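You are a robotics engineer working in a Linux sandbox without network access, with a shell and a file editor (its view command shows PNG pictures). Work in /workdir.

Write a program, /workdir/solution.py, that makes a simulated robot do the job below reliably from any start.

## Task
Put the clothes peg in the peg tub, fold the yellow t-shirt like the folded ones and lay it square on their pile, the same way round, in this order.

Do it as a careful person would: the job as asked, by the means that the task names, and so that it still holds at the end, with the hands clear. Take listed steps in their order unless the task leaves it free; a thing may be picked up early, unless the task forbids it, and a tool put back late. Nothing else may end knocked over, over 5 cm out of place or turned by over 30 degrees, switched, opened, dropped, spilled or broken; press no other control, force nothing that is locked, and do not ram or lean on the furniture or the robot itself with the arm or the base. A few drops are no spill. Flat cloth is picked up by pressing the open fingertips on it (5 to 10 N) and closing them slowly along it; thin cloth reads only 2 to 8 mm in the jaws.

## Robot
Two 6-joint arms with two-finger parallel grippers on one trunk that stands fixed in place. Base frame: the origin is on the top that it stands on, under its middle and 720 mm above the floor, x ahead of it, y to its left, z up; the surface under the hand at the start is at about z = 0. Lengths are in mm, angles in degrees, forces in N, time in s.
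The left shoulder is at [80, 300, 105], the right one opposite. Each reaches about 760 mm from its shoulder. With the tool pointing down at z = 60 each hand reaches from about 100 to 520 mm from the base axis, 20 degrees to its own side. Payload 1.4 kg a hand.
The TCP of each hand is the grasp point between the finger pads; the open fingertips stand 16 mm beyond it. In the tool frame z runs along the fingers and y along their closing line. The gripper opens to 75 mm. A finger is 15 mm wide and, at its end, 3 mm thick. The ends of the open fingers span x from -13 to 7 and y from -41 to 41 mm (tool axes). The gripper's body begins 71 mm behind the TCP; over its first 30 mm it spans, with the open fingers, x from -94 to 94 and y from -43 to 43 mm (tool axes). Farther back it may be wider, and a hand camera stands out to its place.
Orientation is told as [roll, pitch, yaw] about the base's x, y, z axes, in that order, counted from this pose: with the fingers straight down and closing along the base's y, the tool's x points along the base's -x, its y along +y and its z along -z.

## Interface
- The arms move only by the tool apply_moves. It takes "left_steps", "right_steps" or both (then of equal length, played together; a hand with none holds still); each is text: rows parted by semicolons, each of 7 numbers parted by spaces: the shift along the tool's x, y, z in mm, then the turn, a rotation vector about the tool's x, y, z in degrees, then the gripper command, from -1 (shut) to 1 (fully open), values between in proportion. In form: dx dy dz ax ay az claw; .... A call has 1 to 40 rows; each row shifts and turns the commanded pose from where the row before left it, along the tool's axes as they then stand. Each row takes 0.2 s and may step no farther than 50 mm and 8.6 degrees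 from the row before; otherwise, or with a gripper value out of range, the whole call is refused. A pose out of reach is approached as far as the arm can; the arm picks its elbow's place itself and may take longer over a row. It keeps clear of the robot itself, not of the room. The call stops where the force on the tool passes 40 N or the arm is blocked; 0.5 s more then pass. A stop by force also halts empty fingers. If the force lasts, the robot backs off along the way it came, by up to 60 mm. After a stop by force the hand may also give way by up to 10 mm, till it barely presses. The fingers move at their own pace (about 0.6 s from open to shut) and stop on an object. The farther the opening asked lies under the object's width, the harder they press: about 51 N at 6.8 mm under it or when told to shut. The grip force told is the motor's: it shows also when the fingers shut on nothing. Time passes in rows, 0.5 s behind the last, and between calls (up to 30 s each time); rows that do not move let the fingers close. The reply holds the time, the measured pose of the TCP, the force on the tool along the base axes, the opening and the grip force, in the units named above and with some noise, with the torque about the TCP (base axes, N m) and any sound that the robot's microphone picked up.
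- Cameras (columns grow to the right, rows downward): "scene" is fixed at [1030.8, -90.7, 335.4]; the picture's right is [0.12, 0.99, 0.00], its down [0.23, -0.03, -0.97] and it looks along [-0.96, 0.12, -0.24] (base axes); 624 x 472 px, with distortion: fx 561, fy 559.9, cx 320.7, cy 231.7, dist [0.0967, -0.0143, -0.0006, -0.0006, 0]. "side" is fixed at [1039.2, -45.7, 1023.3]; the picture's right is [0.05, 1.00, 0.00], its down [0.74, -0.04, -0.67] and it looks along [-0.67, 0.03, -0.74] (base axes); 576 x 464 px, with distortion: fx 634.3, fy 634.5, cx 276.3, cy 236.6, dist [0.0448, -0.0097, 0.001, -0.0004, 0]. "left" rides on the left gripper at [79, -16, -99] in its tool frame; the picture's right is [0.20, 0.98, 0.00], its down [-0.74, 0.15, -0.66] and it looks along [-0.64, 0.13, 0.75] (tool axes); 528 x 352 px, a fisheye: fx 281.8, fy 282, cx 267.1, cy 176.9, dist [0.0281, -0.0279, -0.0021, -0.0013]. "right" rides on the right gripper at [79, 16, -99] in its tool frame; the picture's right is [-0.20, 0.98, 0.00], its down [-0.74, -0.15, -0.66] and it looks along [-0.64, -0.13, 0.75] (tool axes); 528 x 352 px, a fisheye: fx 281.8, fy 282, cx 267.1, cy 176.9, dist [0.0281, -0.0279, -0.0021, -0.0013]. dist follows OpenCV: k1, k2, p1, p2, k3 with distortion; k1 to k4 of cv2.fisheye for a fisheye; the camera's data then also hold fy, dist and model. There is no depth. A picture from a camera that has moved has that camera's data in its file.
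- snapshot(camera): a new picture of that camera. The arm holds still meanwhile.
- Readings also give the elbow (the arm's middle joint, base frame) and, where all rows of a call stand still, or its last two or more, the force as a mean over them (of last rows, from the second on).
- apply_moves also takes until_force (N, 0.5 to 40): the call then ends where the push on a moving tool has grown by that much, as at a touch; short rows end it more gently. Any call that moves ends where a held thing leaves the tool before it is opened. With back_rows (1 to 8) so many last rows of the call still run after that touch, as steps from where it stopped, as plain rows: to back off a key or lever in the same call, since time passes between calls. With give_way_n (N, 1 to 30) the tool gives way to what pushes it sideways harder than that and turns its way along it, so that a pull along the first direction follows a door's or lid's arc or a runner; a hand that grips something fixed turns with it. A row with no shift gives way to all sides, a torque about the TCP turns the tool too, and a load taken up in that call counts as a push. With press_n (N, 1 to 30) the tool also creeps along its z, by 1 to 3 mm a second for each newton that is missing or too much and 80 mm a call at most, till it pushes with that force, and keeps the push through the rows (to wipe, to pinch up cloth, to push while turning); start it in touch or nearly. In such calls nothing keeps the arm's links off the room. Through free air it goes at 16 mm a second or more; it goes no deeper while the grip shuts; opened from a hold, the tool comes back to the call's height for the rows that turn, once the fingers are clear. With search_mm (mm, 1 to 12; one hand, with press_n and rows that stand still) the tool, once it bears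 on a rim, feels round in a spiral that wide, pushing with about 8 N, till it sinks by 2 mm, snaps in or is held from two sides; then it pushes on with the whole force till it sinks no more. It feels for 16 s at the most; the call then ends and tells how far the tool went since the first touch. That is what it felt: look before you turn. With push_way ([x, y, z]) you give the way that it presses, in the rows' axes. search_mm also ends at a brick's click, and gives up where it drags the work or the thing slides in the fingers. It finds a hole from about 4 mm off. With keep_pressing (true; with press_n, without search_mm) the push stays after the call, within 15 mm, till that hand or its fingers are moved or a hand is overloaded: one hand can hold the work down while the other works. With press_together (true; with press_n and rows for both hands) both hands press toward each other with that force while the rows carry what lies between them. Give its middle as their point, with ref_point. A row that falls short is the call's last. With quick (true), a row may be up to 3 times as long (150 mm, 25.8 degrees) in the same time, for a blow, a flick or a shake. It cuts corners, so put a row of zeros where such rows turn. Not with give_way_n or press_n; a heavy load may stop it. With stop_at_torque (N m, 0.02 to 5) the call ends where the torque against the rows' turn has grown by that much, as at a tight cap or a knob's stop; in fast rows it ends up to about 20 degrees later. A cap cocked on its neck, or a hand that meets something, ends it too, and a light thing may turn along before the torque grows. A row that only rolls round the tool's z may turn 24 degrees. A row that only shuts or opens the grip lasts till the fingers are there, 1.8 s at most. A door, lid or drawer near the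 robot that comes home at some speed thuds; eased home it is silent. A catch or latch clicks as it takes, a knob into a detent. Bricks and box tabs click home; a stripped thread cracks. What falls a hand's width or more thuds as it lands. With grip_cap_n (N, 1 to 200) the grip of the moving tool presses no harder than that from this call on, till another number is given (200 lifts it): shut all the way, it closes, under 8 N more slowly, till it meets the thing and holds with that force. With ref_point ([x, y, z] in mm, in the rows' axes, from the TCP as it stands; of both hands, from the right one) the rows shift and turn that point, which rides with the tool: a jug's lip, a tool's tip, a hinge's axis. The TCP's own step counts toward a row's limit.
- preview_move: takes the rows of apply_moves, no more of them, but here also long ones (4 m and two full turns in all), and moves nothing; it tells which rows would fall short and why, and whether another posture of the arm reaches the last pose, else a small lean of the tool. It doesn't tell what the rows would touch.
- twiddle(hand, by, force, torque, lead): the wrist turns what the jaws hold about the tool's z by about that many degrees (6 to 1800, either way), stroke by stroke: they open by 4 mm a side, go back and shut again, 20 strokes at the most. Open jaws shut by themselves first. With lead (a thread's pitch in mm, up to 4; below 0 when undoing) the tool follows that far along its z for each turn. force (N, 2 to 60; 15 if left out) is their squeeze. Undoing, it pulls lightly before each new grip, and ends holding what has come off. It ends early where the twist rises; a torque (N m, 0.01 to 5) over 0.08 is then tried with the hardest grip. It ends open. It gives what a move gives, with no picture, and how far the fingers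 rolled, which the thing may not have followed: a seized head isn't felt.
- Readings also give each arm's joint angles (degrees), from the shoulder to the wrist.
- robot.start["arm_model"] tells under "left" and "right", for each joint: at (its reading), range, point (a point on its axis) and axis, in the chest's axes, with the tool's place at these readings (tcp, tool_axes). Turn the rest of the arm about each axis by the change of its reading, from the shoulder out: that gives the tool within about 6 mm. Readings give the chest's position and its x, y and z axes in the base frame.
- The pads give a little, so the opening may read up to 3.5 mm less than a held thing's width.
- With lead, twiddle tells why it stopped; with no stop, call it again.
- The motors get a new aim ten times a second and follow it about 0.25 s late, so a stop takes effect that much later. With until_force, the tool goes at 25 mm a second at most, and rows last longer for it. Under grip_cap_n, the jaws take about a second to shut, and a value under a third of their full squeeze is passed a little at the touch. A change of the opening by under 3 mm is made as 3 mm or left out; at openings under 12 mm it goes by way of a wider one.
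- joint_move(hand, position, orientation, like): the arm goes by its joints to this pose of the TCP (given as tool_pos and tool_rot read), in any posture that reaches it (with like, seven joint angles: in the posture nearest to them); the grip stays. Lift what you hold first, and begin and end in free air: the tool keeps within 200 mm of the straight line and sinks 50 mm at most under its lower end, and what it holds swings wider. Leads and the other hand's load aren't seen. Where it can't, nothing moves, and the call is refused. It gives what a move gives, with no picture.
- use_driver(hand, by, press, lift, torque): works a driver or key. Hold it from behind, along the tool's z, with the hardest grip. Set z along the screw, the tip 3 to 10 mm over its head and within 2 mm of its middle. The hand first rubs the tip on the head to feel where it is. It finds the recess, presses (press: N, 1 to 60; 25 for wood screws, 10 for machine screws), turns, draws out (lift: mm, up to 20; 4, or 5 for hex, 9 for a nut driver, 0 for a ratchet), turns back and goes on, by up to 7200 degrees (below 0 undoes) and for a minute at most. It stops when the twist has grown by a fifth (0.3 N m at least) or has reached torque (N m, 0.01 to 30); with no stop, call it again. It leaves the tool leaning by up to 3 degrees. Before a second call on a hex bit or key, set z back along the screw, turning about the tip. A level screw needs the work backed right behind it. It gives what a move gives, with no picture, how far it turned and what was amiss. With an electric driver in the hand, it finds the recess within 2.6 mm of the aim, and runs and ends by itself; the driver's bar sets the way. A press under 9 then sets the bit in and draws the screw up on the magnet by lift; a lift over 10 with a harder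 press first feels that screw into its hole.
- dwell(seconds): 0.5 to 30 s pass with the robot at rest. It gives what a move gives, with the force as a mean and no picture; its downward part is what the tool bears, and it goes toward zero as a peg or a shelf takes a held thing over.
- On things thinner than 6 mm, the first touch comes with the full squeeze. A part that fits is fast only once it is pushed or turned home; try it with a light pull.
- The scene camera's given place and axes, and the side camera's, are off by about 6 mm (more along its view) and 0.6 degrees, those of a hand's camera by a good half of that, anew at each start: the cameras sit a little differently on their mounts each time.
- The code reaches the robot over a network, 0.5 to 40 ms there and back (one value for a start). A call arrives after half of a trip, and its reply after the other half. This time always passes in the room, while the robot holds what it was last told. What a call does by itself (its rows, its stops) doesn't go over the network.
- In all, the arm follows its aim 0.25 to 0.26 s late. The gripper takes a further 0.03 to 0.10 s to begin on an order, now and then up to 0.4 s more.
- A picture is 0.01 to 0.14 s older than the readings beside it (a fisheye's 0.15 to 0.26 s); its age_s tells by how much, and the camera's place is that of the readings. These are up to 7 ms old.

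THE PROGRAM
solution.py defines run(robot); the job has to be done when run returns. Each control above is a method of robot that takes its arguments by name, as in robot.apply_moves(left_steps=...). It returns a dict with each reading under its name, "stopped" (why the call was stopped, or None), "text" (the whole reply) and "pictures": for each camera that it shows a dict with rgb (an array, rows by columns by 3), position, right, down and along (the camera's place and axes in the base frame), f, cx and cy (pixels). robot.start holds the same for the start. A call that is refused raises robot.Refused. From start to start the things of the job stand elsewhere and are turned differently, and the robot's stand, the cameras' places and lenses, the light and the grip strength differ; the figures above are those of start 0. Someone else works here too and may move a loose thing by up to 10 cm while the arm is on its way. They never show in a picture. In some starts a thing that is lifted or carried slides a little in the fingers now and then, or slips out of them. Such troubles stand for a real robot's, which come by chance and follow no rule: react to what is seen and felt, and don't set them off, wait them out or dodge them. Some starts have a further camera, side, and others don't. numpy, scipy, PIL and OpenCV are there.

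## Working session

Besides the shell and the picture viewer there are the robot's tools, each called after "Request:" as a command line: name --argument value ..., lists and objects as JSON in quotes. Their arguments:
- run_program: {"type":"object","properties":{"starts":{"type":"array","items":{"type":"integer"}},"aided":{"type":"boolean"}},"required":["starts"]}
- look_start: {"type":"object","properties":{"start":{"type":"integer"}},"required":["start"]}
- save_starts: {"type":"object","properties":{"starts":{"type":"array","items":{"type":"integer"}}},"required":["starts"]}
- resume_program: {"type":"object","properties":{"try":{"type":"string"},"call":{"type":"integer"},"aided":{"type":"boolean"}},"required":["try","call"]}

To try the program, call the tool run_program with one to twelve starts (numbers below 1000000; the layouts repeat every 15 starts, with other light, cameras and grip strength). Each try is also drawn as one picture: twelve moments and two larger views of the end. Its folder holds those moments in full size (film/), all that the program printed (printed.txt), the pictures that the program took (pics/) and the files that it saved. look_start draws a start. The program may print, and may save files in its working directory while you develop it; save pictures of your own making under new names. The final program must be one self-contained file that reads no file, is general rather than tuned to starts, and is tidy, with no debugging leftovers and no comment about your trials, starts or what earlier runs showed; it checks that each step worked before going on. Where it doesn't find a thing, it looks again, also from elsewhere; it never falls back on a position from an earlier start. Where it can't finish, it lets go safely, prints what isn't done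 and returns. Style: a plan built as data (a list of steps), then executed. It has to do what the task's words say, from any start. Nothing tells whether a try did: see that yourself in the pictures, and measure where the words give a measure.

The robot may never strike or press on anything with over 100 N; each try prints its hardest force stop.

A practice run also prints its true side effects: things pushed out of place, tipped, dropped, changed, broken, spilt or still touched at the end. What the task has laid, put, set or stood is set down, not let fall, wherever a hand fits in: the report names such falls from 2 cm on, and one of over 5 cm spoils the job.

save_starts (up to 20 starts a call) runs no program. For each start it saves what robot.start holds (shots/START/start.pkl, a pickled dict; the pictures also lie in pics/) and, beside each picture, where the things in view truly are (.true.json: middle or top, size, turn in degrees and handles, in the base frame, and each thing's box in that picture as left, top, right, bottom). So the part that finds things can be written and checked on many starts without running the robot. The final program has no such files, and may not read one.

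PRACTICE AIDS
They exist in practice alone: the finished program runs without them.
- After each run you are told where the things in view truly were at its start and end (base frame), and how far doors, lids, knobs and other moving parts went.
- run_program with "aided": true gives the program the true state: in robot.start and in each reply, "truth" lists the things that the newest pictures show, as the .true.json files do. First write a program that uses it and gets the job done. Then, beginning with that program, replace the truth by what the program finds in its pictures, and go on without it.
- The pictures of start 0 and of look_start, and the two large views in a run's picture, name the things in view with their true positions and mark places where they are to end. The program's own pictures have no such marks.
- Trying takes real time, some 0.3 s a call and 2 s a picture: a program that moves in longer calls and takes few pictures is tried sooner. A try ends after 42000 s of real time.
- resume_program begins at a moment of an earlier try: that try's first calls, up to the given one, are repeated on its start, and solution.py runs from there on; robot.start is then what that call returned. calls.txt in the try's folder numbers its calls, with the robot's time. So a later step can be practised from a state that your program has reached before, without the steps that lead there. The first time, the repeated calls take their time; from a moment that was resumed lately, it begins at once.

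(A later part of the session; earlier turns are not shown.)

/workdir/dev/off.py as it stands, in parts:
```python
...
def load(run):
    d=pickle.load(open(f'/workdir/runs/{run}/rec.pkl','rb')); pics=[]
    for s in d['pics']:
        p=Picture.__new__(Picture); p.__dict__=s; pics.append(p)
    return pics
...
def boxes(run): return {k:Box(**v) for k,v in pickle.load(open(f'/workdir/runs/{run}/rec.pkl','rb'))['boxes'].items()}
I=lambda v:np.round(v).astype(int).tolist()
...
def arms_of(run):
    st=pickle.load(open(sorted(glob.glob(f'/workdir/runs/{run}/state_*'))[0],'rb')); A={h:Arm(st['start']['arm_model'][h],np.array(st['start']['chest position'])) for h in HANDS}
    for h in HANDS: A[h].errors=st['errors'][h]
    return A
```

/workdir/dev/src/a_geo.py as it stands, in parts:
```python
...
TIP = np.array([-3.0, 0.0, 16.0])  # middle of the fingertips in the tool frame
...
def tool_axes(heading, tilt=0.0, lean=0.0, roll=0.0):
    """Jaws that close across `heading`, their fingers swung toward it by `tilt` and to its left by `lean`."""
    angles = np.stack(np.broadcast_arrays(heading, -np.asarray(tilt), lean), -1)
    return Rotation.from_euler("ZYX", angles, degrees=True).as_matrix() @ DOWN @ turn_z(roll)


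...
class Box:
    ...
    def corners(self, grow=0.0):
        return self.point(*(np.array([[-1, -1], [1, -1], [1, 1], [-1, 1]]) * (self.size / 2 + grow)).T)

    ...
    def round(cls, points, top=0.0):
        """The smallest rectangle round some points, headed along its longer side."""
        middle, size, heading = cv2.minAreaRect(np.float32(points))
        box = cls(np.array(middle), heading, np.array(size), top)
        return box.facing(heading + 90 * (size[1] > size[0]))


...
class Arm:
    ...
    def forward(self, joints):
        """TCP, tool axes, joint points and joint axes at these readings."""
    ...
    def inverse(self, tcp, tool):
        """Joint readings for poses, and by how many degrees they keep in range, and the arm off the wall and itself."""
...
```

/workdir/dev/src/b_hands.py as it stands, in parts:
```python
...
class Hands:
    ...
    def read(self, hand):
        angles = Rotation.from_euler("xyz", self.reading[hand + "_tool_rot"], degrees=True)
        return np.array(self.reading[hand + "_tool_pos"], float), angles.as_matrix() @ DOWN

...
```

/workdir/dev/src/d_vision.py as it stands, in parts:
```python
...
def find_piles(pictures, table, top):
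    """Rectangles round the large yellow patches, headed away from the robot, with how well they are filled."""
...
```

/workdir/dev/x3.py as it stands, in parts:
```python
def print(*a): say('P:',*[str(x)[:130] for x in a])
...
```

Request:
run_program --starts '[15,17,18,19,24,25,28]' --aided true

```text
start 15: the program ran to its end; ended at 71 s after 44 calls; force stops 0; side effects: none; picture: runs/057_start15/film.png
truly, at the start (base frame, mm): clothes peg middle [438.0, -93.0, 9.0], turned 17.0 degrees; tub top [285.0, -222.0, 4.0], turned 76.0 degrees; yellow t-shirt middle [300.0, 235.0, 26.0], its own corners (two of the hem, then the upper outer ends) [[351.0, 266.0, 6.0], [332.0, 216.0, 2.0], [285.0, 267.0, 1.0], [324.0, 91.0, 7.0]], the middle of its top edge [266.0, 191.0, 2.0], 21% lying open; peg tub middle [285.0, -222.0, 25.0], turned 76.0 degrees; price sign middle [363.0, -535.0, 48.0], turned 90.0 degrees; coin plate middle [415.0, -535.0, 38.0], turned 90.0 degrees; parts block middle [383.0, -535.0, 24.0], turned 90.0 degrees; centre rod middle [310.0, -535.0, 70.0], turned 90.0 degrees; chute plate middle [475.0, -535.0, 35.0], turned 90.0 degrees; dosing wheel middle [213.0, -535.0, 21.0], turned 90.0 degrees; folded yellow t-shirt middle [216.0, 572.0, 31.0], turned 102.0 degrees; folded yellow t-shirt middle [222.0, 584.0, 52.0], turned 101.0 degrees; folded yellow t-shirt middle [220.0, 579.0, 10.0], turned 99.0 degrees; coin box middle [392.0, -661.0, 51.0], turned 105.0 degrees; domed lid middle [248.0, -665.0, 24.0], turned 90.0 degrees
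truly, at the end (base frame, mm): clothes peg middle [438.0, -93.0, 9.0], turned 17.0 degrees; tub top [285.0, -222.0, 4.0], turned 76.0 degrees; yellow t-shirt middle [300.0, 235.0, 26.0], its own corners (two of the hem, then the upper outer ends) [[351.0, 266.0, 6.0], [332.0, 216.0, 2.0], [285.0, 267.0, 1.0], [324.0, 91.0, 7.0]], the middle of its top edge [266.0, 191.0, 2.0], 21% lying open; peg tub middle [285.0, -222.0, 25.0], turned 76.0 degrees; centre rod middle [310.0, -535.0, 70.0], turned 90.0 degrees; price sign middle [363.0, -535.0, 48.0], turned 90.0 degrees
truly, parts that move: window handle turns from 0 (shut) to 90 (open) degrees: 0 at the start, 0 to 0 on the way, 0 at the end

start 17: the program ran to its end; ended at 119 s after 67 calls; force stops 0; side effects: none; picture: runs/057_start17/film.png
truly, at the start (base frame, mm): clothes peg middle [441.0, -139.0, 9.0], turned -84.0 degrees; tub top [193.0, -6.0, 4.0], turned 173.0 degrees; yellow t-shirt middle [290.0, 246.0, 26.0], its own corners (two of the hem, then the upper outer ends) [[342.0, 276.0, 6.0], [322.0, 226.0, 2.0], [276.0, 278.0, 1.0], [310.0, 102.0, 7.0]], the middle of its top edge [255.0, 203.0, 2.0], 20% lying open; price sign middle [363.0, -535.0, 48.0], turned 90.0 degrees; coin plate middle [415.0, -535.0, 38.0], turned 90.0 degrees; parts block middle [383.0, -535.0, 24.0], turned 90.0 degrees; chute plate middle [475.0, -535.0, 35.0], turned 90.0 degrees; centre rod middle [310.0, -535.0, 70.0], turned 90.0 degrees; folded yellow t-shirt middle [237.0, 533.0, 52.0], turned 70.0 degrees; folded yellow t-shirt middle [232.0, 532.0, 31.0], turned 71.0 degrees; folded yellow t-shirt middle [239.0, 534.0, 10.0], turned 68.0 degrees; dosing wheel middle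 [213.0, -535.0, 21.0], turned 90.0 degrees; peg tub middle [193.0, -6.0, 25.0], turned 173.0 degrees; coin box middle [392.0, -661.0, 51.0], turned 105.0 degrees; domed lid middle [248.0, -665.0, 24.0], turned 90.0 degrees
truly, at the end (base frame, mm): clothes peg middle [441.0, -139.0, 9.0], turned -84.0 degrees; tub top [193.0, -6.0, 4.0], turned 173.0 degrees; yellow t-shirt middle [297.0, 227.0, 25.0], its own corners (two of the hem, then the upper outer ends) [[351.0, 251.0, 6.0], [330.0, 210.0, 2.0], [283.0, 260.0, 1.0], [307.0, 82.0, 6.0]], the middle of its top edge [250.0, 192.0, 2.0], 20% lying open; peg tub middle [193.0, -6.0, 25.0], turned 173.0 degrees; centre rod middle [310.0, -535.0, 70.0], turned 90.0 degrees; folded yellow t-shirt middle [234.0, 515.0, 52.0], turned 74.0 degrees; price sign middle [363.0, -535.0, 48.0], turned 90.0 degrees
truly, parts that move: window handle turns from 0 (shut) to 90 (open) degrees: 0 at the start, 0 to 0 on the way, 0 at the end

start 18: the program ran to its end; ended at 147 s after 75 calls; force stops 0; side effects: st pile was pushed out of place; picture: runs/057_start18/film.png
truly, at the start (base frame, mm): clothes peg middle [292.0, -249.0, 9.0], turned -141.0 degrees; tub top [304.0, -72.0, 4.0], turned 103.0 degrees; yellow t-shirt middle [313.0, 272.0, 26.0], its own corners (two of the hem, then the upper outer ends) [[365.0, 302.0, 6.0], [345.0, 252.0, 2.0], [300.0, 304.0, 1.0], [333.0, 128.0, 7.0]], the middle of its top edge [278.0, 229.0, 2.0], 20% lying open; price sign middle [363.0, -535.0, 48.0], turned 90.0 degrees; coin plate middle [415.0, -535.0, 38.0], turned 90.0 degrees; parts block middle [383.0, -535.0, 24.0], turned 90.0 degrees; chute plate middle [475.0, -535.0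, 35.0], turned 90.0 degrees; centre rod middle [310.0, -535.0, 70.0], turned 90.0 degrees; peg tub middle [304.0, -72.0, 25.0], turned 103.0 degrees; folded yellow t-shirt middle [198.0, 532.0, 52.0], turned 85.0 degrees; folded yellow t-shirt middle [194.0, 530.0, 31.0], turned 86.0 degrees; dosing wheel middle [213.0, -535.0, 21.0], turned 90.0 degrees; folded yellow t-shirt middle [200.0, 538.0, 10.0], turned 83.0 degrees; coin box middle [392.0, -661.0, 51.0], turned 105.0 degrees; domed lid middle [248.0, -665.0, 24.0], turned 90.0 degrees
truly, at the end (base frame, mm): clothes peg middle [292.0, -249.0, 9.0], turned -141.0 degrees; tub top [304.0, -72.0, 4.0], turned 103.0 degrees; yellow t-shirt middle [303.0, 396.0, 20.0], its own corners (two of the hem, then the upper outer ends) [[359.0, 425.0, 5.0], [336.0, 381.0, 1.0], [286.0, 430.0, 1.0], [324.0, 251.0, 7.0]], the middle of its top edge [243.0, 354.0, 2.0], 21% lying open; peg tub middle [304.0, -72.0, 25.0], turned 103.0 degrees; centre rod middle [310.0, -535.0, 70.0], turned 90.0 degrees
truly, parts that move: window handle turns from 0 (shut) to 90 (open) degrees: 0 at the start, 0 to 0 on the way, 0 at the end

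start 19: the program ran to its end; ended at 142 s after 71 calls; force stops 0; side effects: st pile was pushed out of place; picture: runs/057_start19/film.png
truly, at the start (base frame, mm): clothes peg middle [330.0, -42.0, 9.0], turned 71.0 degrees; tub top [459.0, -180.0, 4.0], turned 176.0 degrees; yellow t-shirt middle [303.0, 218.0, 26.0], its own corners (two of the hem, then the upper outer ends) [[353.0, 251.0, 6.0], [335.0, 200.0, 2.0], [287.0, 249.0, 1.0], [331.0, 75.0, 7.0]], the middle of its top edge [270.0, 173.0, 2.0], 20% lying open; peg tub middle [459.0, -180.0, 25.0], turned 176.0 degrees; price sign middle [363.0, -535.0, 48.0], turned 90.0 degrees; coin plate middle [415.0, -535.0, 38.0], turned 90.0 degrees; parts block middle [383.0, -535.0, 24.0], turned 90.0 degrees; chute plate middle [475.0, -535.0, 35.0], turned 90.0 degrees; centre rod middle [310.0, -535.0, 70.0], turned 90.0 degrees; dosing wheel middle [213.0, -535.0, 21.0], turned 90.0 degrees; folded yellow t-shirt middle [244.0, 624.0, 52.0], turned 60.0 degrees; folded yellow t-shirt middle [238.0, 619.0, 31.0], turned 61.0 degrees; coin box middle [392.0, -661.0, 51.0], turned 105.0 degrees; folded yellow t-shirt middle [246.0, 622.0, 10.0], turned 58.0 degrees; domed lid middle [248.0, -665.0, 24.0], turned 90.0 degrees
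truly, at the end (base frame, mm): clothes peg middle [330.0, -42.0, 9.0], turned 71.0 degrees; tub top [459.0, -180.0, 4.0], turned 176.0 degrees; yellow t-shirt middle [265.0, 479.0, 21.0], its own corners (two of the hem, then the upper outer ends) [[316.0, 507.0, 6.0], [306.0, 468.0, 1.0], [252.0, 513.0, 1.0], [302.0, 338.0, 7.0]], the middle of its top edge [219.0, 433.0, 2.0], 19% lying open; peg tub middle [459.0, -180.0, 25.0], turned 176.0 degrees; centre rod middle [310.0, -535.0, 70.0], turned 90.0 degrees; price sign middle [363.0, -535.0, 48.0], turned 90.0 degrees
truly, parts that move: window handle turns from 0 (shut) to 90 (open) degrees: 0 at the start, 0 to 0 on the way, 0 at the end

start 24: the program ran to its end; ended at 41 s after 33 calls; force stops 0; side effects: none; picture: runs/057_start24/film.png
truly, at the start (base frame, mm): clothes peg middle [426.0, -77.0, 9.0], turned 175.0 degrees; tub top [290.0, -122.0, 4.0], turned 69.0 degrees; yellow t-shirt middle [203.0, 168.0, 26.0], its own corners (two of the hem, then the upper outer ends) [[249.0, 207.0, 6.0], [238.0, 154.0, 2.0], [184.0, 197.0, 1.0], [248.0, 29.0, 7.0]], the middle of its top edge [176.0, 120.0, 2.0], 20% lying open; peg tub middle [290.0, -122.0, 25.0], turned 69.0 degrees; price sign middle [363.0, -535.0, 48.0], turned 90.0 degrees; coin plate middle [415.0, -535.0, 38.0], turned 90.0 degrees; parts block middle [383.0, -535.0, 24.0], turned 90.0 degrees; chute plate middle [475.0, -535.0, 35.0], turned 90.0 degrees; centre rod middle [310.0, -535.0, 70.0], turned 90.0 degrees; dosing wheel middle [213.0, -535.0, 21.0], turned 90.0 degrees; folded yellow t-shirt middle [295.0, 644.0, 31.0], turned 75.0 degrees; folded yellow t-shirt middle [301.0,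 643.0, 52.0], turned 73.0 degrees; folded yellow t-shirt middle [302.0, 647.0, 10.0], turned 72.0 degrees; coin box middle [392.0, -661.0, 51.0], turned 105.0 degrees; domed lid middle [248.0, -665.0, 24.0], turned 90.0 degrees
truly, at the end (base frame, mm): clothes peg middle [426.0, -77.0, 9.0], turned 175.0 degrees; tub top [290.0, -122.0, 4.0], turned 69.0 degrees; yellow t-shirt middle [203.0, 168.0, 26.0], its own corners (two of the hem, then the upper outer ends) [[249.0, 207.0, 6.0], [238.0, 154.0, 2.0], [184.0, 197.0, 1.0], [248.0, 29.0, 7.0]], the middle of its top edge [176.0, 120.0, 2.0], 20% lying open; folded yellow t-shirt middle [301.0, 643.0, 52.0], turned 73.0 degrees; folded yellow t-shirt middle [295.0, 644.0, 31.0], turned 75.0 degrees; folded yellow t-shirt middle [302.0, 647.0, 10.0], turned 72.0 degrees; peg tub middle [290.0, -122.0, 25.0], turned 69.0 degrees

start 25: the program ran to its end; ended at 201 s after 102 calls; force stops 0; side effects: st pile was pushed out of place; picture: runs/057_start25/film.png
truly, at the start (base frame, mm): clothes peg middle [374.0, -14.0, 9.0], turned 114.0 degrees; tub top [228.0, -201.0, 4.0], turned 34.0 degrees; yellow t-shirt middle [216.0, 217.0, 26.0], its own corners (two of the hem, then the upper outer ends) [[264.0, 251.0, 6.0], [249.0, 200.0, 2.0], [199.0, 247.0, 1.0], [250.0, 75.0, 7.0]], the middle of its top edge [185.0, 170.0, 2.0], 20% lying open; peg tub middle [228.0, -201.0, 25.0], turned 34.0 degrees; chute plate middle [375.0, -535.0, 35.0], turned 90.0 degrees; coin plate middle [315.0, -535.0, 38.0], turned 90.0 degrees; parts block middle [283.0, -535.0, 24.0], turned 90.0 degrees; price sign middle [263.0, -535.0, 48.0], turned 90.0 degrees; centre rod middle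 [210.0, -535.0, 70.0], turned 90.0 degrees; dosing wheel middle [113.0, -535.0, 21.0], turned 90.0 degrees; coin box middle [292.0, -661.0, 51.0], turned 105.0 degrees; folded yellow t-shirt middle [173.0, 626.0, 31.0], turned 88.0 degrees; folded yellow t-shirt middle [177.0, 630.0, 52.0], turned 87.0 degrees; folded yellow t-shirt middle [179.0, 634.0, 10.0], turned 86.0 degrees
truly, at the end (base frame, mm): clothes peg middle [374.0, -14.0, 9.0], turned 114.0 degrees; tub top [228.0, -201.0, 4.0], turned 34.0 degrees; yellow t-shirt middle [216.0, 217.0, 26.0], its own corners (two of the hem, then the upper outer ends) [[264.0, 251.0, 6.0], [249.0, 200.0, 2.0], [199.0, 247.0, 1.0], [250.0, 75.0, 7.0]], the middle of its top edge [185.0, 170.0, 2.0], 20% lying open; peg tub middle [228.0, -201.0, 25.0], turned 34.0 degrees

start 28: the program ran to its end; ended at 123 s after 62 calls; force stops 0; side effects: st tee is still touched; picture: runs/057_start28/film.png
truly, at the start (base frame, mm): clothes peg middle [417.0, -224.0, 9.0], turned -88.0 degrees; tub top [357.0, -58.0, 4.0], turned 11.0 degrees; yellow t-shirt middle [217.0, 256.0, 26.0], its own corners (two of the hem, then the upper outer ends) [[265.0, 293.0, 6.0], [251.0, 241.0, 2.0], [199.0, 286.0, 1.0], [257.0, 116.0, 7.0]], the middle of its top edge [189.0, 209.0, 2.0], 20% lying open; price sign middle [363.0, -535.0, 48.0], turned 90.0 degrees; coin plate middle [415.0, -535.0, 38.0], turned 90.0 degrees; parts block middle [383.0, -535.0, 24.0], turned 90.0 degrees; centre rod middle [310.0, -535.0, 70.0], turned 90.0 degrees; peg tub middle [357.0, -58.0, 25.0], turned 11.0 degrees; chute plate middle [475.0, -535.0, 35.0], turned 90.0 degrees; folded yellow t-shirt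 middle [341.0, 583.0, 31.0], turned 110.0 degrees; folded yellow t-shirt middle [345.0, 590.0, 52.0], turned 109.0 degrees; folded yellow t-shirt middle [343.0, 588.0, 10.0], turned 108.0 degrees; dosing wheel middle [213.0, -535.0, 21.0], turned 90.0 degrees; coin box middle [392.0, -661.0, 51.0], turned 105.0 degrees
truly, at the end (base frame, mm): clothes peg middle [417.0, -224.0, 9.0], turned -88.0 degrees; tub top [357.0, -58.0, 4.0], turned 11.0 degrees; yellow t-shirt middle [176.0, 192.0, 26.0], its own corners (two of the hem, then the upper outer ends) [[222.0, 208.0, 5.0], [207.0, 170.0, 2.0], [175.0, 230.0, 1.0], [171.0, 46.0, 6.0]], the middle of its top edge [133.0, 158.0, 2.0], 19% lying open; peg tub middle [357.0, -58.0, 25.0], turned 11.0 degrees; centre rod middle [310.0, -535.0, 70.0], turned 90.0 degrees; price sign middle [363.0, -535.0, 48.0], turned 90.0 degrees
truly, parts that move: window handle turns from 0 (shut) to 90 (open) degrees: 0 at the start, 0 to 0 on the way, 0 at the end
```

```bash
cd /workdir; for s in 15 17 18 19 24 25 28; do echo "--- $s"; grep -E '^(PUSH|SEEN|P:|==|FAILED)|push_pile.*(stopp|force|reach)' runs/057_start$s/log.txt | cut -c1-200 | tail -n +3; done
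```

```text
--- 15
SEEN None true [220,579]9 [216,572]12 [222,584]11
SEEN ('[224,575]', 10, '[227,216]', 56) true [220,579]9 [216,572]12 [222,584]11
== pushes
== bring_pile
SEEN ('[223,577]', 9, '[228,217]', 55) true [220,579]9 [216,572]12 [222,584]11
PUSH [223,577] 9 -> [308,289] -15 slant 20 at [-31,142] tilt 0 0 0
P: Trouble: something is in the way of the left hand.
== put_pile_back
--- 17
SEEN ('[240,527]', -22, '[226,210]', 54) true [239,534]-22 [232,532]-19 [237,533]-20
== pushes
== bring_pile
SEEN ('[237,523]', -22, '[225,212]', 60) true [239,534]-22 [232,532]-19 [237,533]-20
PUSH [237,523] -22 -> [382,351] -30 slant -24 at [-150,59] tilt 0 0 0
SEEN None true [390,399]-21 [389,395]-19 [394,395]-20
PUSH [382,351] -30 -> [318,288] -14 slant -24 at [26,139] tilt 0 0 0
P: Trouble: something is in the way of the left hand.
== put_pile_back
PUSH [382,351] -30 -> [237,523] -22 slant -24 at [150,-49] tilt 4 10 10
SEEN ('[237,499]', -22, '[213,204]', 78) true [243,512]-21 [243,507]-19 [249,507]-20
PUSH [237,499] -22 -> [224,507] -22 slant -8 at [144,-16] tilt 10 10 10
SEEN ('[234,505]', -16, '[222,212]', 69) true [227,523]-16 [228,519]-15 [234,515]-16
--- 18
SEEN None true [200,538]-7 [194,530]-4 [198,532]-5
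SEEN ('[203,525]', -8, '[225,214]', 43) true [200,538]-7 [194,530]-4 [198,532]-5
== pushes
== bring_pile
SEEN ('[204,525]', -4, '[232,213]', 39) true [200,538]-7 [194,530]-4 [198,532]-5
PUSH [204,525] -4 -> [339,274] 12 slant 24 at [-57,140] tilt 0 0 0
SEEN None true [238,428]2 [194,530]-4 [318,288]10
PUSH [339,274] 12 -> [326,302] -12 slant 24 at [-56,-140] tilt 0 0 0
SEEN None true [239,445]0 [194,530]-4 [303,315]3
== put_pile_back
PUSH [326,302] -12 -> [238,541] 4 slant 24 at [58,-140] tilt 10 10 10
SEEN None true [172,593]10 [218,538]16 [228,549]15
PUSH [238,541] 4 -> [209,535] -4 slant 12 at [153,-9] tilt 10 10 10
SEEN None true [166,597]6 [208,538]11 [218,548]11
--- 19
SEEN ('[247,619]', -30, '[226,207]', 54) true [246,622]-32 [238,619]-29 [244,624]-30
== pushes
== bring_pile
SEEN ('[248,620]', -30, '[228,210]', 51) true [246,622]-32 [238,619]-29 [244,624]-30
PUSH [248,620] -30 -> [309,535] -30 slant -24 at [-166,55] tilt 16 0 0
SEEN ('[316,564]', -23, '[232,216]', 48) true [310,572]-22 [308,568]-20 [315,568]-21
PUSH [316,564] -23 -> [303,294] -15 slant 16 at [-36,148] tilt 8 0 0
SEEN None true [263,351]-12 [263,345]-11 [269,331]-14
== put_pile_back
PUSH [303,294] -15 -> [272,623] -23 slant 24 at [47,-141] tilt 21 23 23
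SEEN None true [207,640]7 [206,644]7 [216,648]4
PUSH [272,623] -23 -> [243,630] -31 slant 12 at [153,-9] tilt 10 10 10
SEEN None true [207,640]7 [206,644]7 [216,648]4
--- 24
SEEN None true [302,647]-18 [295,644]-15 [301,643]-17
SEEN None true [302,647]-18 [295,644]-15 [301,643]-17
FAILED Traceback (most recent call last):
--- 25
SEEN ('[185,632]', -3, '[228,213]', 53) true [179,634]-4 [173,626]-2 [177,630]-3
== pushes
== bring_pile
SEEN ('[185,631]', -3, '[227,214]', 58) true [179,634]-4 [173,626]-2 [177,630]-3
PUSH [185,631] -3 -> [278,583] -3 slant -24 at [-151,55] tilt 0 0 0
SEEN ('[270,621]', 6, '[236,220]', 48) true [254,611]5 [257,602]8 [265,613]7
PUSH [270,621] 6 -> [130,534] 18 slant 20 at [173,56] tilt 20 0 0
SEEN ('[131,558]', 9, '[228,213]', 55) true [124,552]9 [124,545]11 [126,554]10
P: Trouble: the left hand can't get behind the pile.
== put_pile_back
PUSH [131,558] 9 -> [121,586] 13 slant 8 at [33,-155] tilt 3 23 23
SEEN ('[126,581]', 9, '[230,207]', 55) true [122,564]8 [121,562]10 [123,574]9
PUSH [126,581] 9 -> [117,610] 9 slant 8 at [15,-152] tilt 3 23 23
SEEN ('[126,596]', 4, '[230,219]', 57) true [120,583]5 [119,581]7 [122,596]5
PUSH [126,596] 4 -> [126,611] 8 slant -8 at [19,-161] tilt 5 23 23
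SEEN ('[125,598]', 1, '[231,217]', 57) true [120,583]5 [119,581]7 [122,596]5
PUSH [125,598] 1 -> [125,613] 5 slant -4 at [27,-154] tilt 1 23 23
SEEN ('[124,599]', 0, '[232,218]', 54) true [120,585]4 [119,585]6 [122,599]4
PUSH [124,599] 0 -> [125,614] 4 slant -4 at [27,-160] tilt 5 23 23
SEEN ('[127,602]', 3, '[230,224]', 56) true [120,588]4 [120,589]6 [123,603]4
P: Trouble: the pile doesn't stand where it should.
--- 28
SEEN ('[349,586]', 18, '[226,208]', 56) true [343,588]18 [341,583]20 [345,590]19
== pushes
== bring_pile
SEEN ('[350,588]', 19, '[228,210]', 55) true [343,588]18 [341,583]20 [345,590]19
PUSH [350,588] 19 -> [314,290] -17 slant -8 at [31,152] tilt 14 0 0
SEEN ('[342,304]', -13, '[223,203]', 60) true [341,318]-11 [337,313]-9 [341,305]-10
== put_pile_back
PUSH [342,304] -13 -> [349,589] 19 slant -4 at [7,-134] tilt 10 10 10
SEEN ('[341,559]', 14, '[209,187]', 91) true [331,563]13 [330,561]15 [337,567]13
PUSH [341,559] 14 -> [339,589] 18 slant -12 at [-3,-127] tilt 10 10 10
SEEN ('[336,576]', 11, '[219,197]', 76) true [325,581]12 [324,579]13 [331,585]12
```

View /workdir/runs/057_start19/film.png

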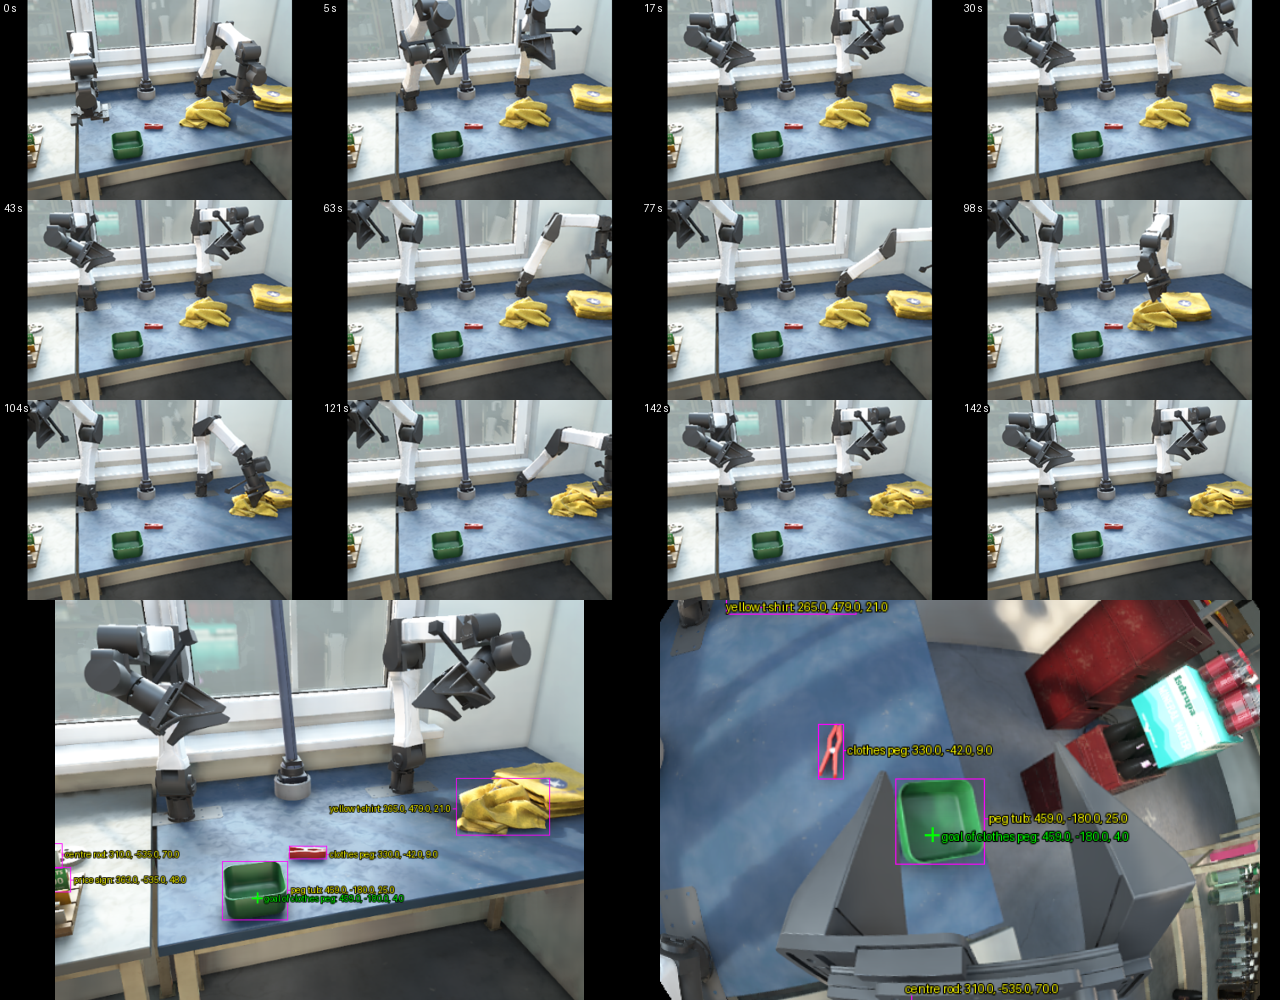

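```bash
cd /workdir; grep -E 'push_pile' runs/057_start15/log.txt | cut -c1-260; echo; grep -E 'push_pile' runs/057_start17/log.txt | cut -c1-260 | head -9; echo;  grep -E 'push_pile' runs/057_start25/log.txt | cut -c1-260 | head -5; cat dev/top.py | head -30; cat dev/off.py; ls runs/057_start24 runs/057_start24/pics | head -50
```

```text
[39 155s 64+10.3] push_pile |l [172,714,111]e[1,1,1] h98 t8 lv-4 F[0,1,3] op75.0 |r [267,-489,396] h-41 t61 lv3 F[1,0,1] op75.0
[40 155s 65+1.0] push_pile |l [172,713,62]e[1,0,2] h99 t2 lv-1 F[1,5,2] op75.0
[41 156s 66+1.1] push_pile the left forearm leant on something, up to 16 N |l [172,718,27]e[1,6,19] h99 t2 lv-1 F[0,2,6] op75.0

[35 137s 53+10.6] push_pile |l [122,633,113]e[2,0,3] h158 t1 lv-1 F[-1,-2,0] op75.0 |r [275,-473,376] h-41 t57 lv3 F[0,1,1] op75.0
[36 138s 54+0.9] push_pile |l [121,633,63]e[1,0,3] h158 t1 lv-0 F[0,2,2] op75.0
[37 139s 55+1.2] push_pile |l [121,633,8]e[1,0,0] h158 t0 lv-0 F[0,1,2] op75.0
[38 161s 59+4.1] push_pile |l [281,479,5]e[-1,3,-3] h151 t1 lv0 F[4,3,0] op75.0
[39 165s 60+1.2] push_pile |l [281,477,140]e[-1,1,0] h150 t0 lv-0 F[4,4,3] op75.0
[44 183s 73+10.2] push_pile |l [475,458,112]e[1,-1,2] h60 t10 lv-7 F[-11,-5,-5] op75.0 |r [275,-473,376] h-41 t57 lv3 F[0,0,-1] op75.0
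[45 184s 74+0.9] push_pile |l [474,459,63]e[0,0,3] h60 t4 lv-3 F[-13,-6,-5] op75.0
[46 188s 76+1.2] push_pile |l [477,461,51]e[3,2,43] h60 t4 lv-2 F[-5,-2,13] op75.0
[49 194s 80+1.6] push_pile |l [489,230,110]e[1,-4,0] h-30 t9 lv4 F[9,-1,3] op75.0 |r [275,-474,378] h-41 t58 lv3 F[-1,-2,0] op75.0

[35 136s 53+10.4] push_pile |l [38,694,112]e[1,-1,2] h177 t0 lv-0 F[0,2,2] op75.1 |r [255,-494,395] h-45 t62 lv5 F[-2,-1,-5] op75.1
[36 137s 54+0.9] push_pile |l [39,694,59]e[1,-1,-1] h176 t0 lv0 F[0,4,4] op75.1
[37 138s 55+1.1] push_pile |l [38,696,11]e[0,1,3] h177 t0 lv-0 F[0,-1,1] op75.1
[38 142s 58+2.6] push_pile |l [132,647,4]e[1,0,-4] h177 t1 lv0 F[0,3,0] op75.1
[39 143s 59+1.1] push_pile |l [132,647,135]e[1,0,-5] h177 t1 lv-1 F[-1,-1,-3] op75.1
# top.py run... : last-but-one hand picture laid out in the frame of the top slab
exec(open('/workdir/dev/off.py').read())
def topview(run,k=-2,z=85):
    P=load(run); p=P[k]; s=p.truth.get('folded yellow t-shirt2'); b=Box(np.array(s['centre'][:2]),s['yaw']-90,np.array([244,215.]))
    g=b.point(*np.meshgrid(np.r_[-175:175.],np.r_[-175:175.],indexing='ij')); im=cv2.remap(p.rgb,np.float32(p.project(np.dstack([g,np.full(g.shape[:2],z)]))),None,cv2.INTER_CUBIC)[...,::-1].copy()
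    cv2.rectangle(im,(175-107,175-122),(175+107,175+122),(0,0,255),1); cv2.putText(im,run[:3]+run[9:],(5,18),0,.6,(255,255,255),2); return im
if __name__=='__main__':
    ims=[topview(os.path.basename(glob.glob(f'/workdir/runs/{r}*')[0])) for r in sys.argv[1:]]
    while len(ims)%4: ims.append(ims[0]*0)
    cv2.imwrite('/workdir/view/b.png',np.vstack([np.hstack(ims[i:i+4]) for i in range(0,len(ims),4)]))
import glob,pickle,sys,os
exec(''.join(open(f).read() for f in sorted(glob.glob('/workdir/dev/src/*.py'))))
def load(run):
    d=pickle.load(open(f'/workdir/runs/{run}/rec.pkl','rb')); pics=[]
    for s in d['pics']:
        p=Picture.__new__(Picture); p.__dict__=s; pics.append(p)
    return pics
def ortho(pics,x0=40,x1=640,y0=-340,y1=340,z=3,res=1.0,marks=True,each=False):
    X,Y=np.meshgrid(np.arange(x0,x1,res),np.arange(y0,y1,res),indexing='ij'); P=np.dstack([X,Y,np.full(X.shape,z)])
    out=np.zeros((*X.shape,3),np.uint8); best=np.full(X.shape,1e9)
    for p in pics:
        px=np.float32(p.project(P)); s=cv2.remap(np.float32(p.free),px,None,cv2.INTER_LINEAR)>.99
        d=np.linalg.norm(P-p.position,axis=-1); d=d*d/(p.position[2]-z); s&=d<best; best[s]=d[s]
        out[s]=cv2.remap(p.rgb,px,None,cv2.INTER_CUBIC)[s]
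    im=out[...,::-1].copy(); c=lambda q:(int((q[1]-y0)/res),int((q[0]-x0)/res))
    for x in range(0,701,100):
        for y in range(-700,801,100): cv2.circle(im,c((x,y)),2,(255,255,255) if x!=300 and y else (0,0,0),-1)
    t=getattr(pics[-1],'truth',{}).get('yellow t-shirt')
    if t and marks:
        for i,q in enumerate(t['own_corners']+[t['neck']]): cv2.circle(im,c(q),3,(0,0,255),-1); cv2.putText(im,str(i),c(q),0,.5,(0,0,255))
    return im
def groups_of(p):
    G=[]
    for q in p:
        if G and q.call==G[-1][-1].call+1: G[-1].append(q)
        else: G.append([q])
    return G
def boxes(run): return {k:Box(**v) for k,v in pickle.load(open(f'/workdir/runs/{run}/rec.pkl','rb'))['boxes'].items()}
I=lambda v:np.round(v).astype(int).tolist()
def draw(im,pts,x0,y0,res,col,closed=True): cv2.polylines(im,[np.int32(np.c_[(pts[:,1]-y0)/res,(pts[:,0]-x0)/res])],closed,col,1)
def arms_of(run):
    st=pickle.load(open(sorted(glob.glob(f'/workdir/runs/{run}/state_*'))[0],'rb')); A={h:Arm(st['start']['arm_model'][h],np.array(st['start']['chest position'])) for h in HANDS}
    for h in HANDS: A[h].errors=st['errors'][h]
    return A
runs/057_start24:
calls.txt
film
film.png
log.txt
pics
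printed.txt
rec.pkl
solution.py
state_025_look_round.pkl

runs/057_start24/pics:
000_left.json
000_left.png
000_right.json
000_right.png
000_scene.json
000_scene.png
000_side.json
000_side.png
003_left.json
003_left.png
004_right.json
004_right.png
007_left.json
007_left.png
008_right.json
008_right.png
010_left.json
010_left.png
011_right.json
011_right.png
013_left.json
013_left.png
014_right.json
014_right.png
017_left.json
017_left.png
018_right.json
018_right.png
020_left.json
020_left.png
021_right.json
021_right.png
023_left.json
023_left.png
024_right.json
024_right.png
027_left.json
027_left.png
```

```bash
cd /workdir; cat > dev/t_24.py <<'E'
exec(open('/workdir/dev/off.py').read())
ims=[]
for run in sys.argv[1:]:
    P=load(run); T=boxes(run)['table']; print(run,'table',I(T.corners()),len(P))
    for rough,f in find_piles(P[:16],T,40.): print('  rough',I(rough.middle),I(rough.size),round(f,2))
    for k in (16,18):
        pics=P[k:k+2]
        if len(pics)<2: continue
        for z in (55,):
            print('  ',k,[(I(b.middle),I(b.size),round(f,2)) for b,f in find_piles(pics,T,z)])
        ims.append(np.hstack([cv2.resize(p.rgb[...,::-1],None,fx=.66,fy=.66) for p in pics]))
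while len(ims)%2: ims.append(ims[0]*0)
cv2.imwrite('/workdir/view/a.png',np.vstack([np.hstack(ims[i:i+2]) for i in range(0,len(ims),2)]))
E
python3 dev/t_24.py 057_start24 057_start15 057_start18
```

```text
057_start24 table [[-103, -355], [535, -361], [543, 621], [-95, 626]] 20
  rough [209, 164] [191, 181] 0.72
  rough [298, 573] [254, 119] 0.7
   16 [([214, 166], [189, 201], np.float64(0.71))]
   18 [([297, 590], [233, 108], np.float64(0.73)), ([219, 204], [187, 175], np.float64(0.7))]
057_start15 table [[-100, -358], [538, -358], [538, 832], [-100, 832]] 22
  rough [304, 230] [181, 175] 0.74
  rough [222, 582] [243, 223] 0.75
   16 [([305, 228], [184, 189], np.float64(0.73))]
   18 [([224, 575], [227, 216], np.float64(0.87)), ([318, 275], [167, 161], np.float64(0.69))]
057_start18 table [[-100, -360], [542, -360], [542, 826], [-100, 826]] 30
  rough [209, 534] [230, 208] 0.81
  rough [318, 260] [175, 163] 0.69
   16 [([321, 265], [184, 184], np.float64(0.72)), ([262, 461], [198, 120], np.float64(0.6))]
   18 [([202, 522], [215, 206], np.float64(0.82)), ([305, 283], [165, 189], np.float64(0.69))]
```

View /workdir/view/a.png

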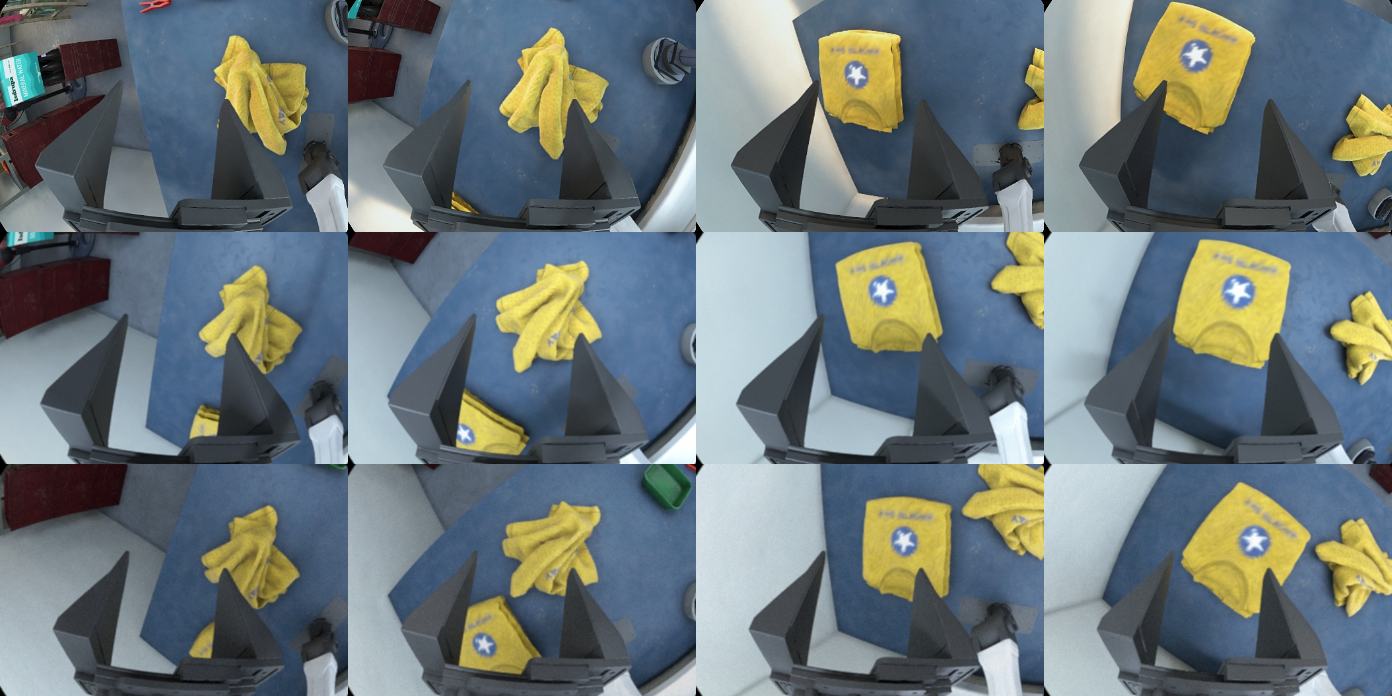

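```bash
cd /workdir; ls runs/057_start15/film; tail -8 runs/057_start15/calls.txt | cut -c1-220; cat dev/t_table.py; sed -n 95,301p dev/src/a_geo.py | grep -n 'def \|class '
```

```text
00_0s.png
01_5s.png
02_12s.png
03_12s.png
04_18s.png
05_28s.png
06_40s.png
07_51s.png
08_64s.png
09_64s.png
10_71s.png
11_71s.png
37 53.9 s apply_moves
38 53.9 s snapshot
39 64.2 s apply_moves
40 65.2 s apply_moves
41 66.3 s apply_moves
42 67.9 s apply_moves
43 68.8 s apply_moves
44 70.6 s apply_moves
exec(open('/workdir/dev/off.py').read())
from multiprocessing import Pool
R=pickle.load(open('/workdir/dev/survey_runs.pkl','rb'))
def one(s):
    t=find_table(load(R[s])[:16]); c=t.corners(); return s%15,s,round(np.interp(0,*c[1:3].T[::-1])),round(t.heading,1),round(c[1][1]),round(c[2][1])
with Pool(2) as p: out=sorted(p.map(one,list(R)))
for l in range(15): print(l,' '.join(f'{s}:{f}/{h}/{r}/{le}' for k,s,f,h,r,le in out if k==l))
2:    def corners(self, grow=0.0):
5:    def outside(self, xy):
10:    def facing(self, heading, period=90):
17:    def round(cls, points, top=0.0):
24:class Picture:
27:    def __init__(self, data):
35:    def correct(self, error):
39:    def stretch(self, angle):
42:    def project(self, points):
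50:    def rays(self, pixels):
58:    def on_level(self, pixels, z):
65:class Arm:
74:    def __init__(self, model, chest):
101:    def azimuth(self, xy):
104:    def radius(self, xy):
107:    def forward(self, joints):
118:    def inverse(self, tcp, tool):
142:    def yielding(self, joints, point, force):
149:    def error_basis(self, joints, point, camera):
163:    def error(self, joints, point, camera=False):
166:    def true_pose(self, tcp, tool):
170:    def read_pose(self, tcp, tool):
178:    def within_reach(self, tcp, tool):
196:    def blend(self, start, end, share):
198:        def split(tcp, tool):
```

View /workdir/runs/057_start15/film.png

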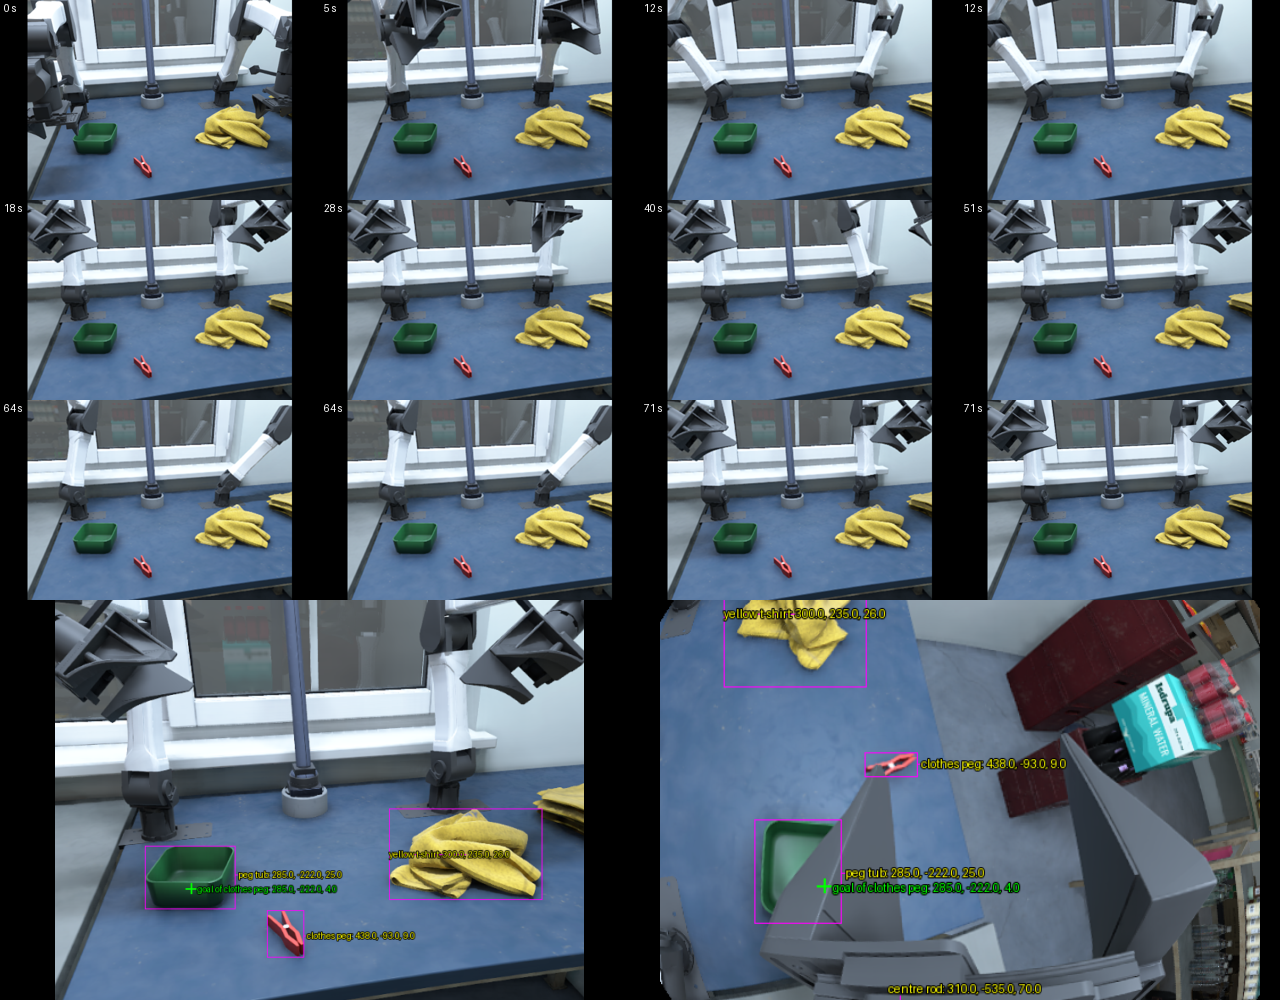

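```bash
cd /workdir; cat > /tmp/t.py <<'E'
exec(open('/workdir/dev/off.py').read())
P=load('057_start15'); A=arms_of('057_start15')['left']
import inspect
tool=tool_axes(99,0); tcp=np.array([172,718,27.])-tool@TIP
j,m=A.inverse(tcp,tool); print(j,m); print([np.round(x) for x in A.forward(j)])
ims=[P[k].rgb[...,::-1] for k in (6,8,10,19)]
cv2.imwrite('/workdir/view/a.png',np.vstack([np.hstack(ims[:2]),np.hstack(ims[2:])]))
E
python3 /tmp/t.py; sed -n 159,236p dev/src/a_geo.py; grep -l 'leant' runs/05[0-7]*/log.txt | head -20; grep -h 'leant' runs/05[0-7]*/log.txt | cut -c1-230 | head
```

```text
[-77.01718182  48.71673709  54.13993838  77.14332453  90.
  21.98281818] 10.856675469833291
[array([172., 715.,  43.]), array([[ 0., -1., -0.],
       [-1., -0., -0.],
       [ 0.,  0., -1.]]), array([[ 60., 300.,  64.],
       [ 64., 319., 105.],
       [109., 513., 279.],
       [166., 759., 283.],
       [174., 797., 209.],
       [166., 759., 174.]]), array([[ 0.,  0., -1.],
       [-1.,  0.,  0.],
       [-1.,  0.,  0.],
       [-1.,  0., -0.],
       [ 0.,  1., -0.],
       [ 0.,  0.,  1.]])]
class Arm:
    """Kinematics of one arm, and the error between its readings and its true pose."""

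    # Spread of the errors: joint zeros, joint sag, base shift and lean, camera mount.
    SPREAD = np.r_[0.01, 0.012, 0.015, 0.04, 0.04, 0.04, 0.0015, 0.001, 0.005, 0.008,
                   4.0, 2.5, 4.0, 0.007, 0.015, 4.0, 4.0, 4.0, 0.004, 0.004, 0.004]
    STIFFNESS = 1000 * np.array([100, 100, 100, 28, 15, 15])  # N mm per radian
    USUAL = np.r_[0, 0.005, 0, 0.012, 0, 0, 0.002, 0.0004, 0.009, 0.02, 0, 0, 0, 0, -0.012, np.zeros(6)]

    def __init__(self, model, chest):
        used = [i for i, axis in enumerate(model["axis"]) if norm(axis) > 0.5]
        self.used = used
        self.at = np.array(model["at"])[used]
        self.range = np.array(model["range"])[used]
        self.points = np.array(model["point"])[used] + chest
        self.axes = np.array([np.array(model["axis"][i]) / norm(model["axis"][i]) for i in used])
        self.tcp = np.array(model["tcp"]) + chest
        self.tool = Rotation.from_matrix(np.array(model["tool_axes"]).T).as_matrix()
        self.base = self.points[0, :2]
        self.sign = np.sign(self.axes[0, 2])
        shoulder, elbow, wrist, swivel, roll = self.points[1:]
        centre = roll + self.axes[5] * ((swivel - roll) @ self.axes[5])
        self.shoulder = np.array([norm(shoulder[:2] - self.base), shoulder[2]])
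        self.links = norm(elbow - shoulder), norm(wrist - elbow), norm(centre - wrist)
        self.crook = np.degrees(np.arccos((wrist - elbow)[2] / self.links[1])) - self.at[1] - self.at[2]
        self.hand = self.tool.T @ (self.tcp - centre)
        self.roll_sign = np.sign(self.axes[5] @ self.tool[:, 2])
        self.errors = self.USUAL.copy()
        self.opening = OPEN  # the wider it is, the farther the gripper has to keep from the arm's own column
        # The maker's setting cancels the errors' shift, though not their turn, in the middle of the working space.
        self.cancelled = np.zeros((6, len(self.SPREAD)))
        middle = at_height(self.base + [300, 0], 60)
        usual = self.error_basis(self.inverse(middle, DOWN)[0], middle, False)
        self.cancelled[[0, 2]] = usual[[0, 2]]
        self.cancelled[:, 10:13] = 0

    def azimuth(self, xy):
        return bearing(np.asarray(xy)[:2] - self.base)

    def radius(self, xy):
        return norm(np.asarray(xy)[:2] - self.base)

    def forward(self, joints):
        """TCP, tool axes, joint points and joint axes at these readings."""
        rotation, shift, points, axes = np.eye(3), np.zeros(3), [], []
        for point, axis, angle in zip(self.points, self.axes, np.asarray(joints) - self.at):
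            points.append(rotation @ point + shift)
            axes.append(rotation @ axis)
            step = turn(axis, angle)
            shift = rotation @ (point - step @ point) + shift
            rotation = rotation @ step
        return rotation @ self.tcp + shift, rotation @ self.tool, np.array(points), np.array(axes)

    def inverse(self, tcp, tool):
        """Joint readings for poses, and by how many degrees they keep in range, and the arm off the wall and itself."""
        centre = tcp - tool @ self.hand - at_height(self.base, 0)
        azimuth = np.arctan2(centre[..., 1], centre[..., 0])
        cos, sin = np.cos(azimuth)[..., None], np.sin(azimuth)[..., None]
        out, left, up = tool[..., 0, :] * cos + tool[..., 1, :] * sin, tool[..., 1, :] * cos - tool[..., 0, :] * sin, tool[..., 2, :]
        pitch = np.arctan2(out[..., 2], up[..., 2]) % (2 * np.pi)
        level = out * np.cos(pitch)[..., None] - up * np.sin(pitch)[..., None]
        roll = np.arctan2(-level[..., 1], level[..., 0])
        upper, fore, wrist = self.links
        reach = np.hypot(centre[..., 0], centre[..., 1]) - wrist * np.sin(pitch) - self.shoulder[0]
        rise = centre[..., 2] - wrist * np.cos(pitch) - self.shoulder[1]
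        cosine = (reach ** 2 + rise ** 2 - upper ** 2 - fore ** 2) / (2 * upper * fore)
        bend = np.arccos(np.clip(cosine, -1, 1))
        lift = np.arctan2(reach, rise) - np.arctan2(fore * np.sin(bend), upper + fore * np.cos(bend))
        elbow = self.base[0] + (self.shoulder[0] + upper * np.sin(lift)) * np.cos(azimuth)
        joints = np.stack([self.sign * azimuth, lift, bend, pitch - lift - bend,
                           -self.sign * np.arcsin(np.clip(left[..., 2], -1, 1)), self.sign * roll], -1)
        joints = np.degrees(joints) + [0, 0, -self.crook, self.crook, 90, 0]
        margin = np.minimum(joints - self.range[:, 0], self.range[:, 1] - joints).min(-1)
        body = np.linalg.norm((tcp - 62 * tool[..., 2])[..., :2] - self.base, axis=-1)
        return joints, np.min([margin, 200 * (0.995 - cosine), (elbow - BEHIND) / 4, 115 - np.degrees(abs(azimuth)),
                               (np.hypot(centre[..., 0], centre[..., 1]) - 45) / 4, (body - 116 - self.opening / 2) / 4], 0)

    def yielding(self, joints, point, force):
runs/057_start15/log.txt
[41 156s 66+1.1] push_pile the left forearm leant on something, up to 16 N |l [172,718,27]e[1,6,19] h99 t2 lv-1 F[0,2,6] op75.0
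[42 157s 68+1.6] recover the left forearm leant on something, up to 16 N |l [171,723,146]e[0,4,-4] h98 t14 lv-6 F[0,-5,-4] op75.0
```

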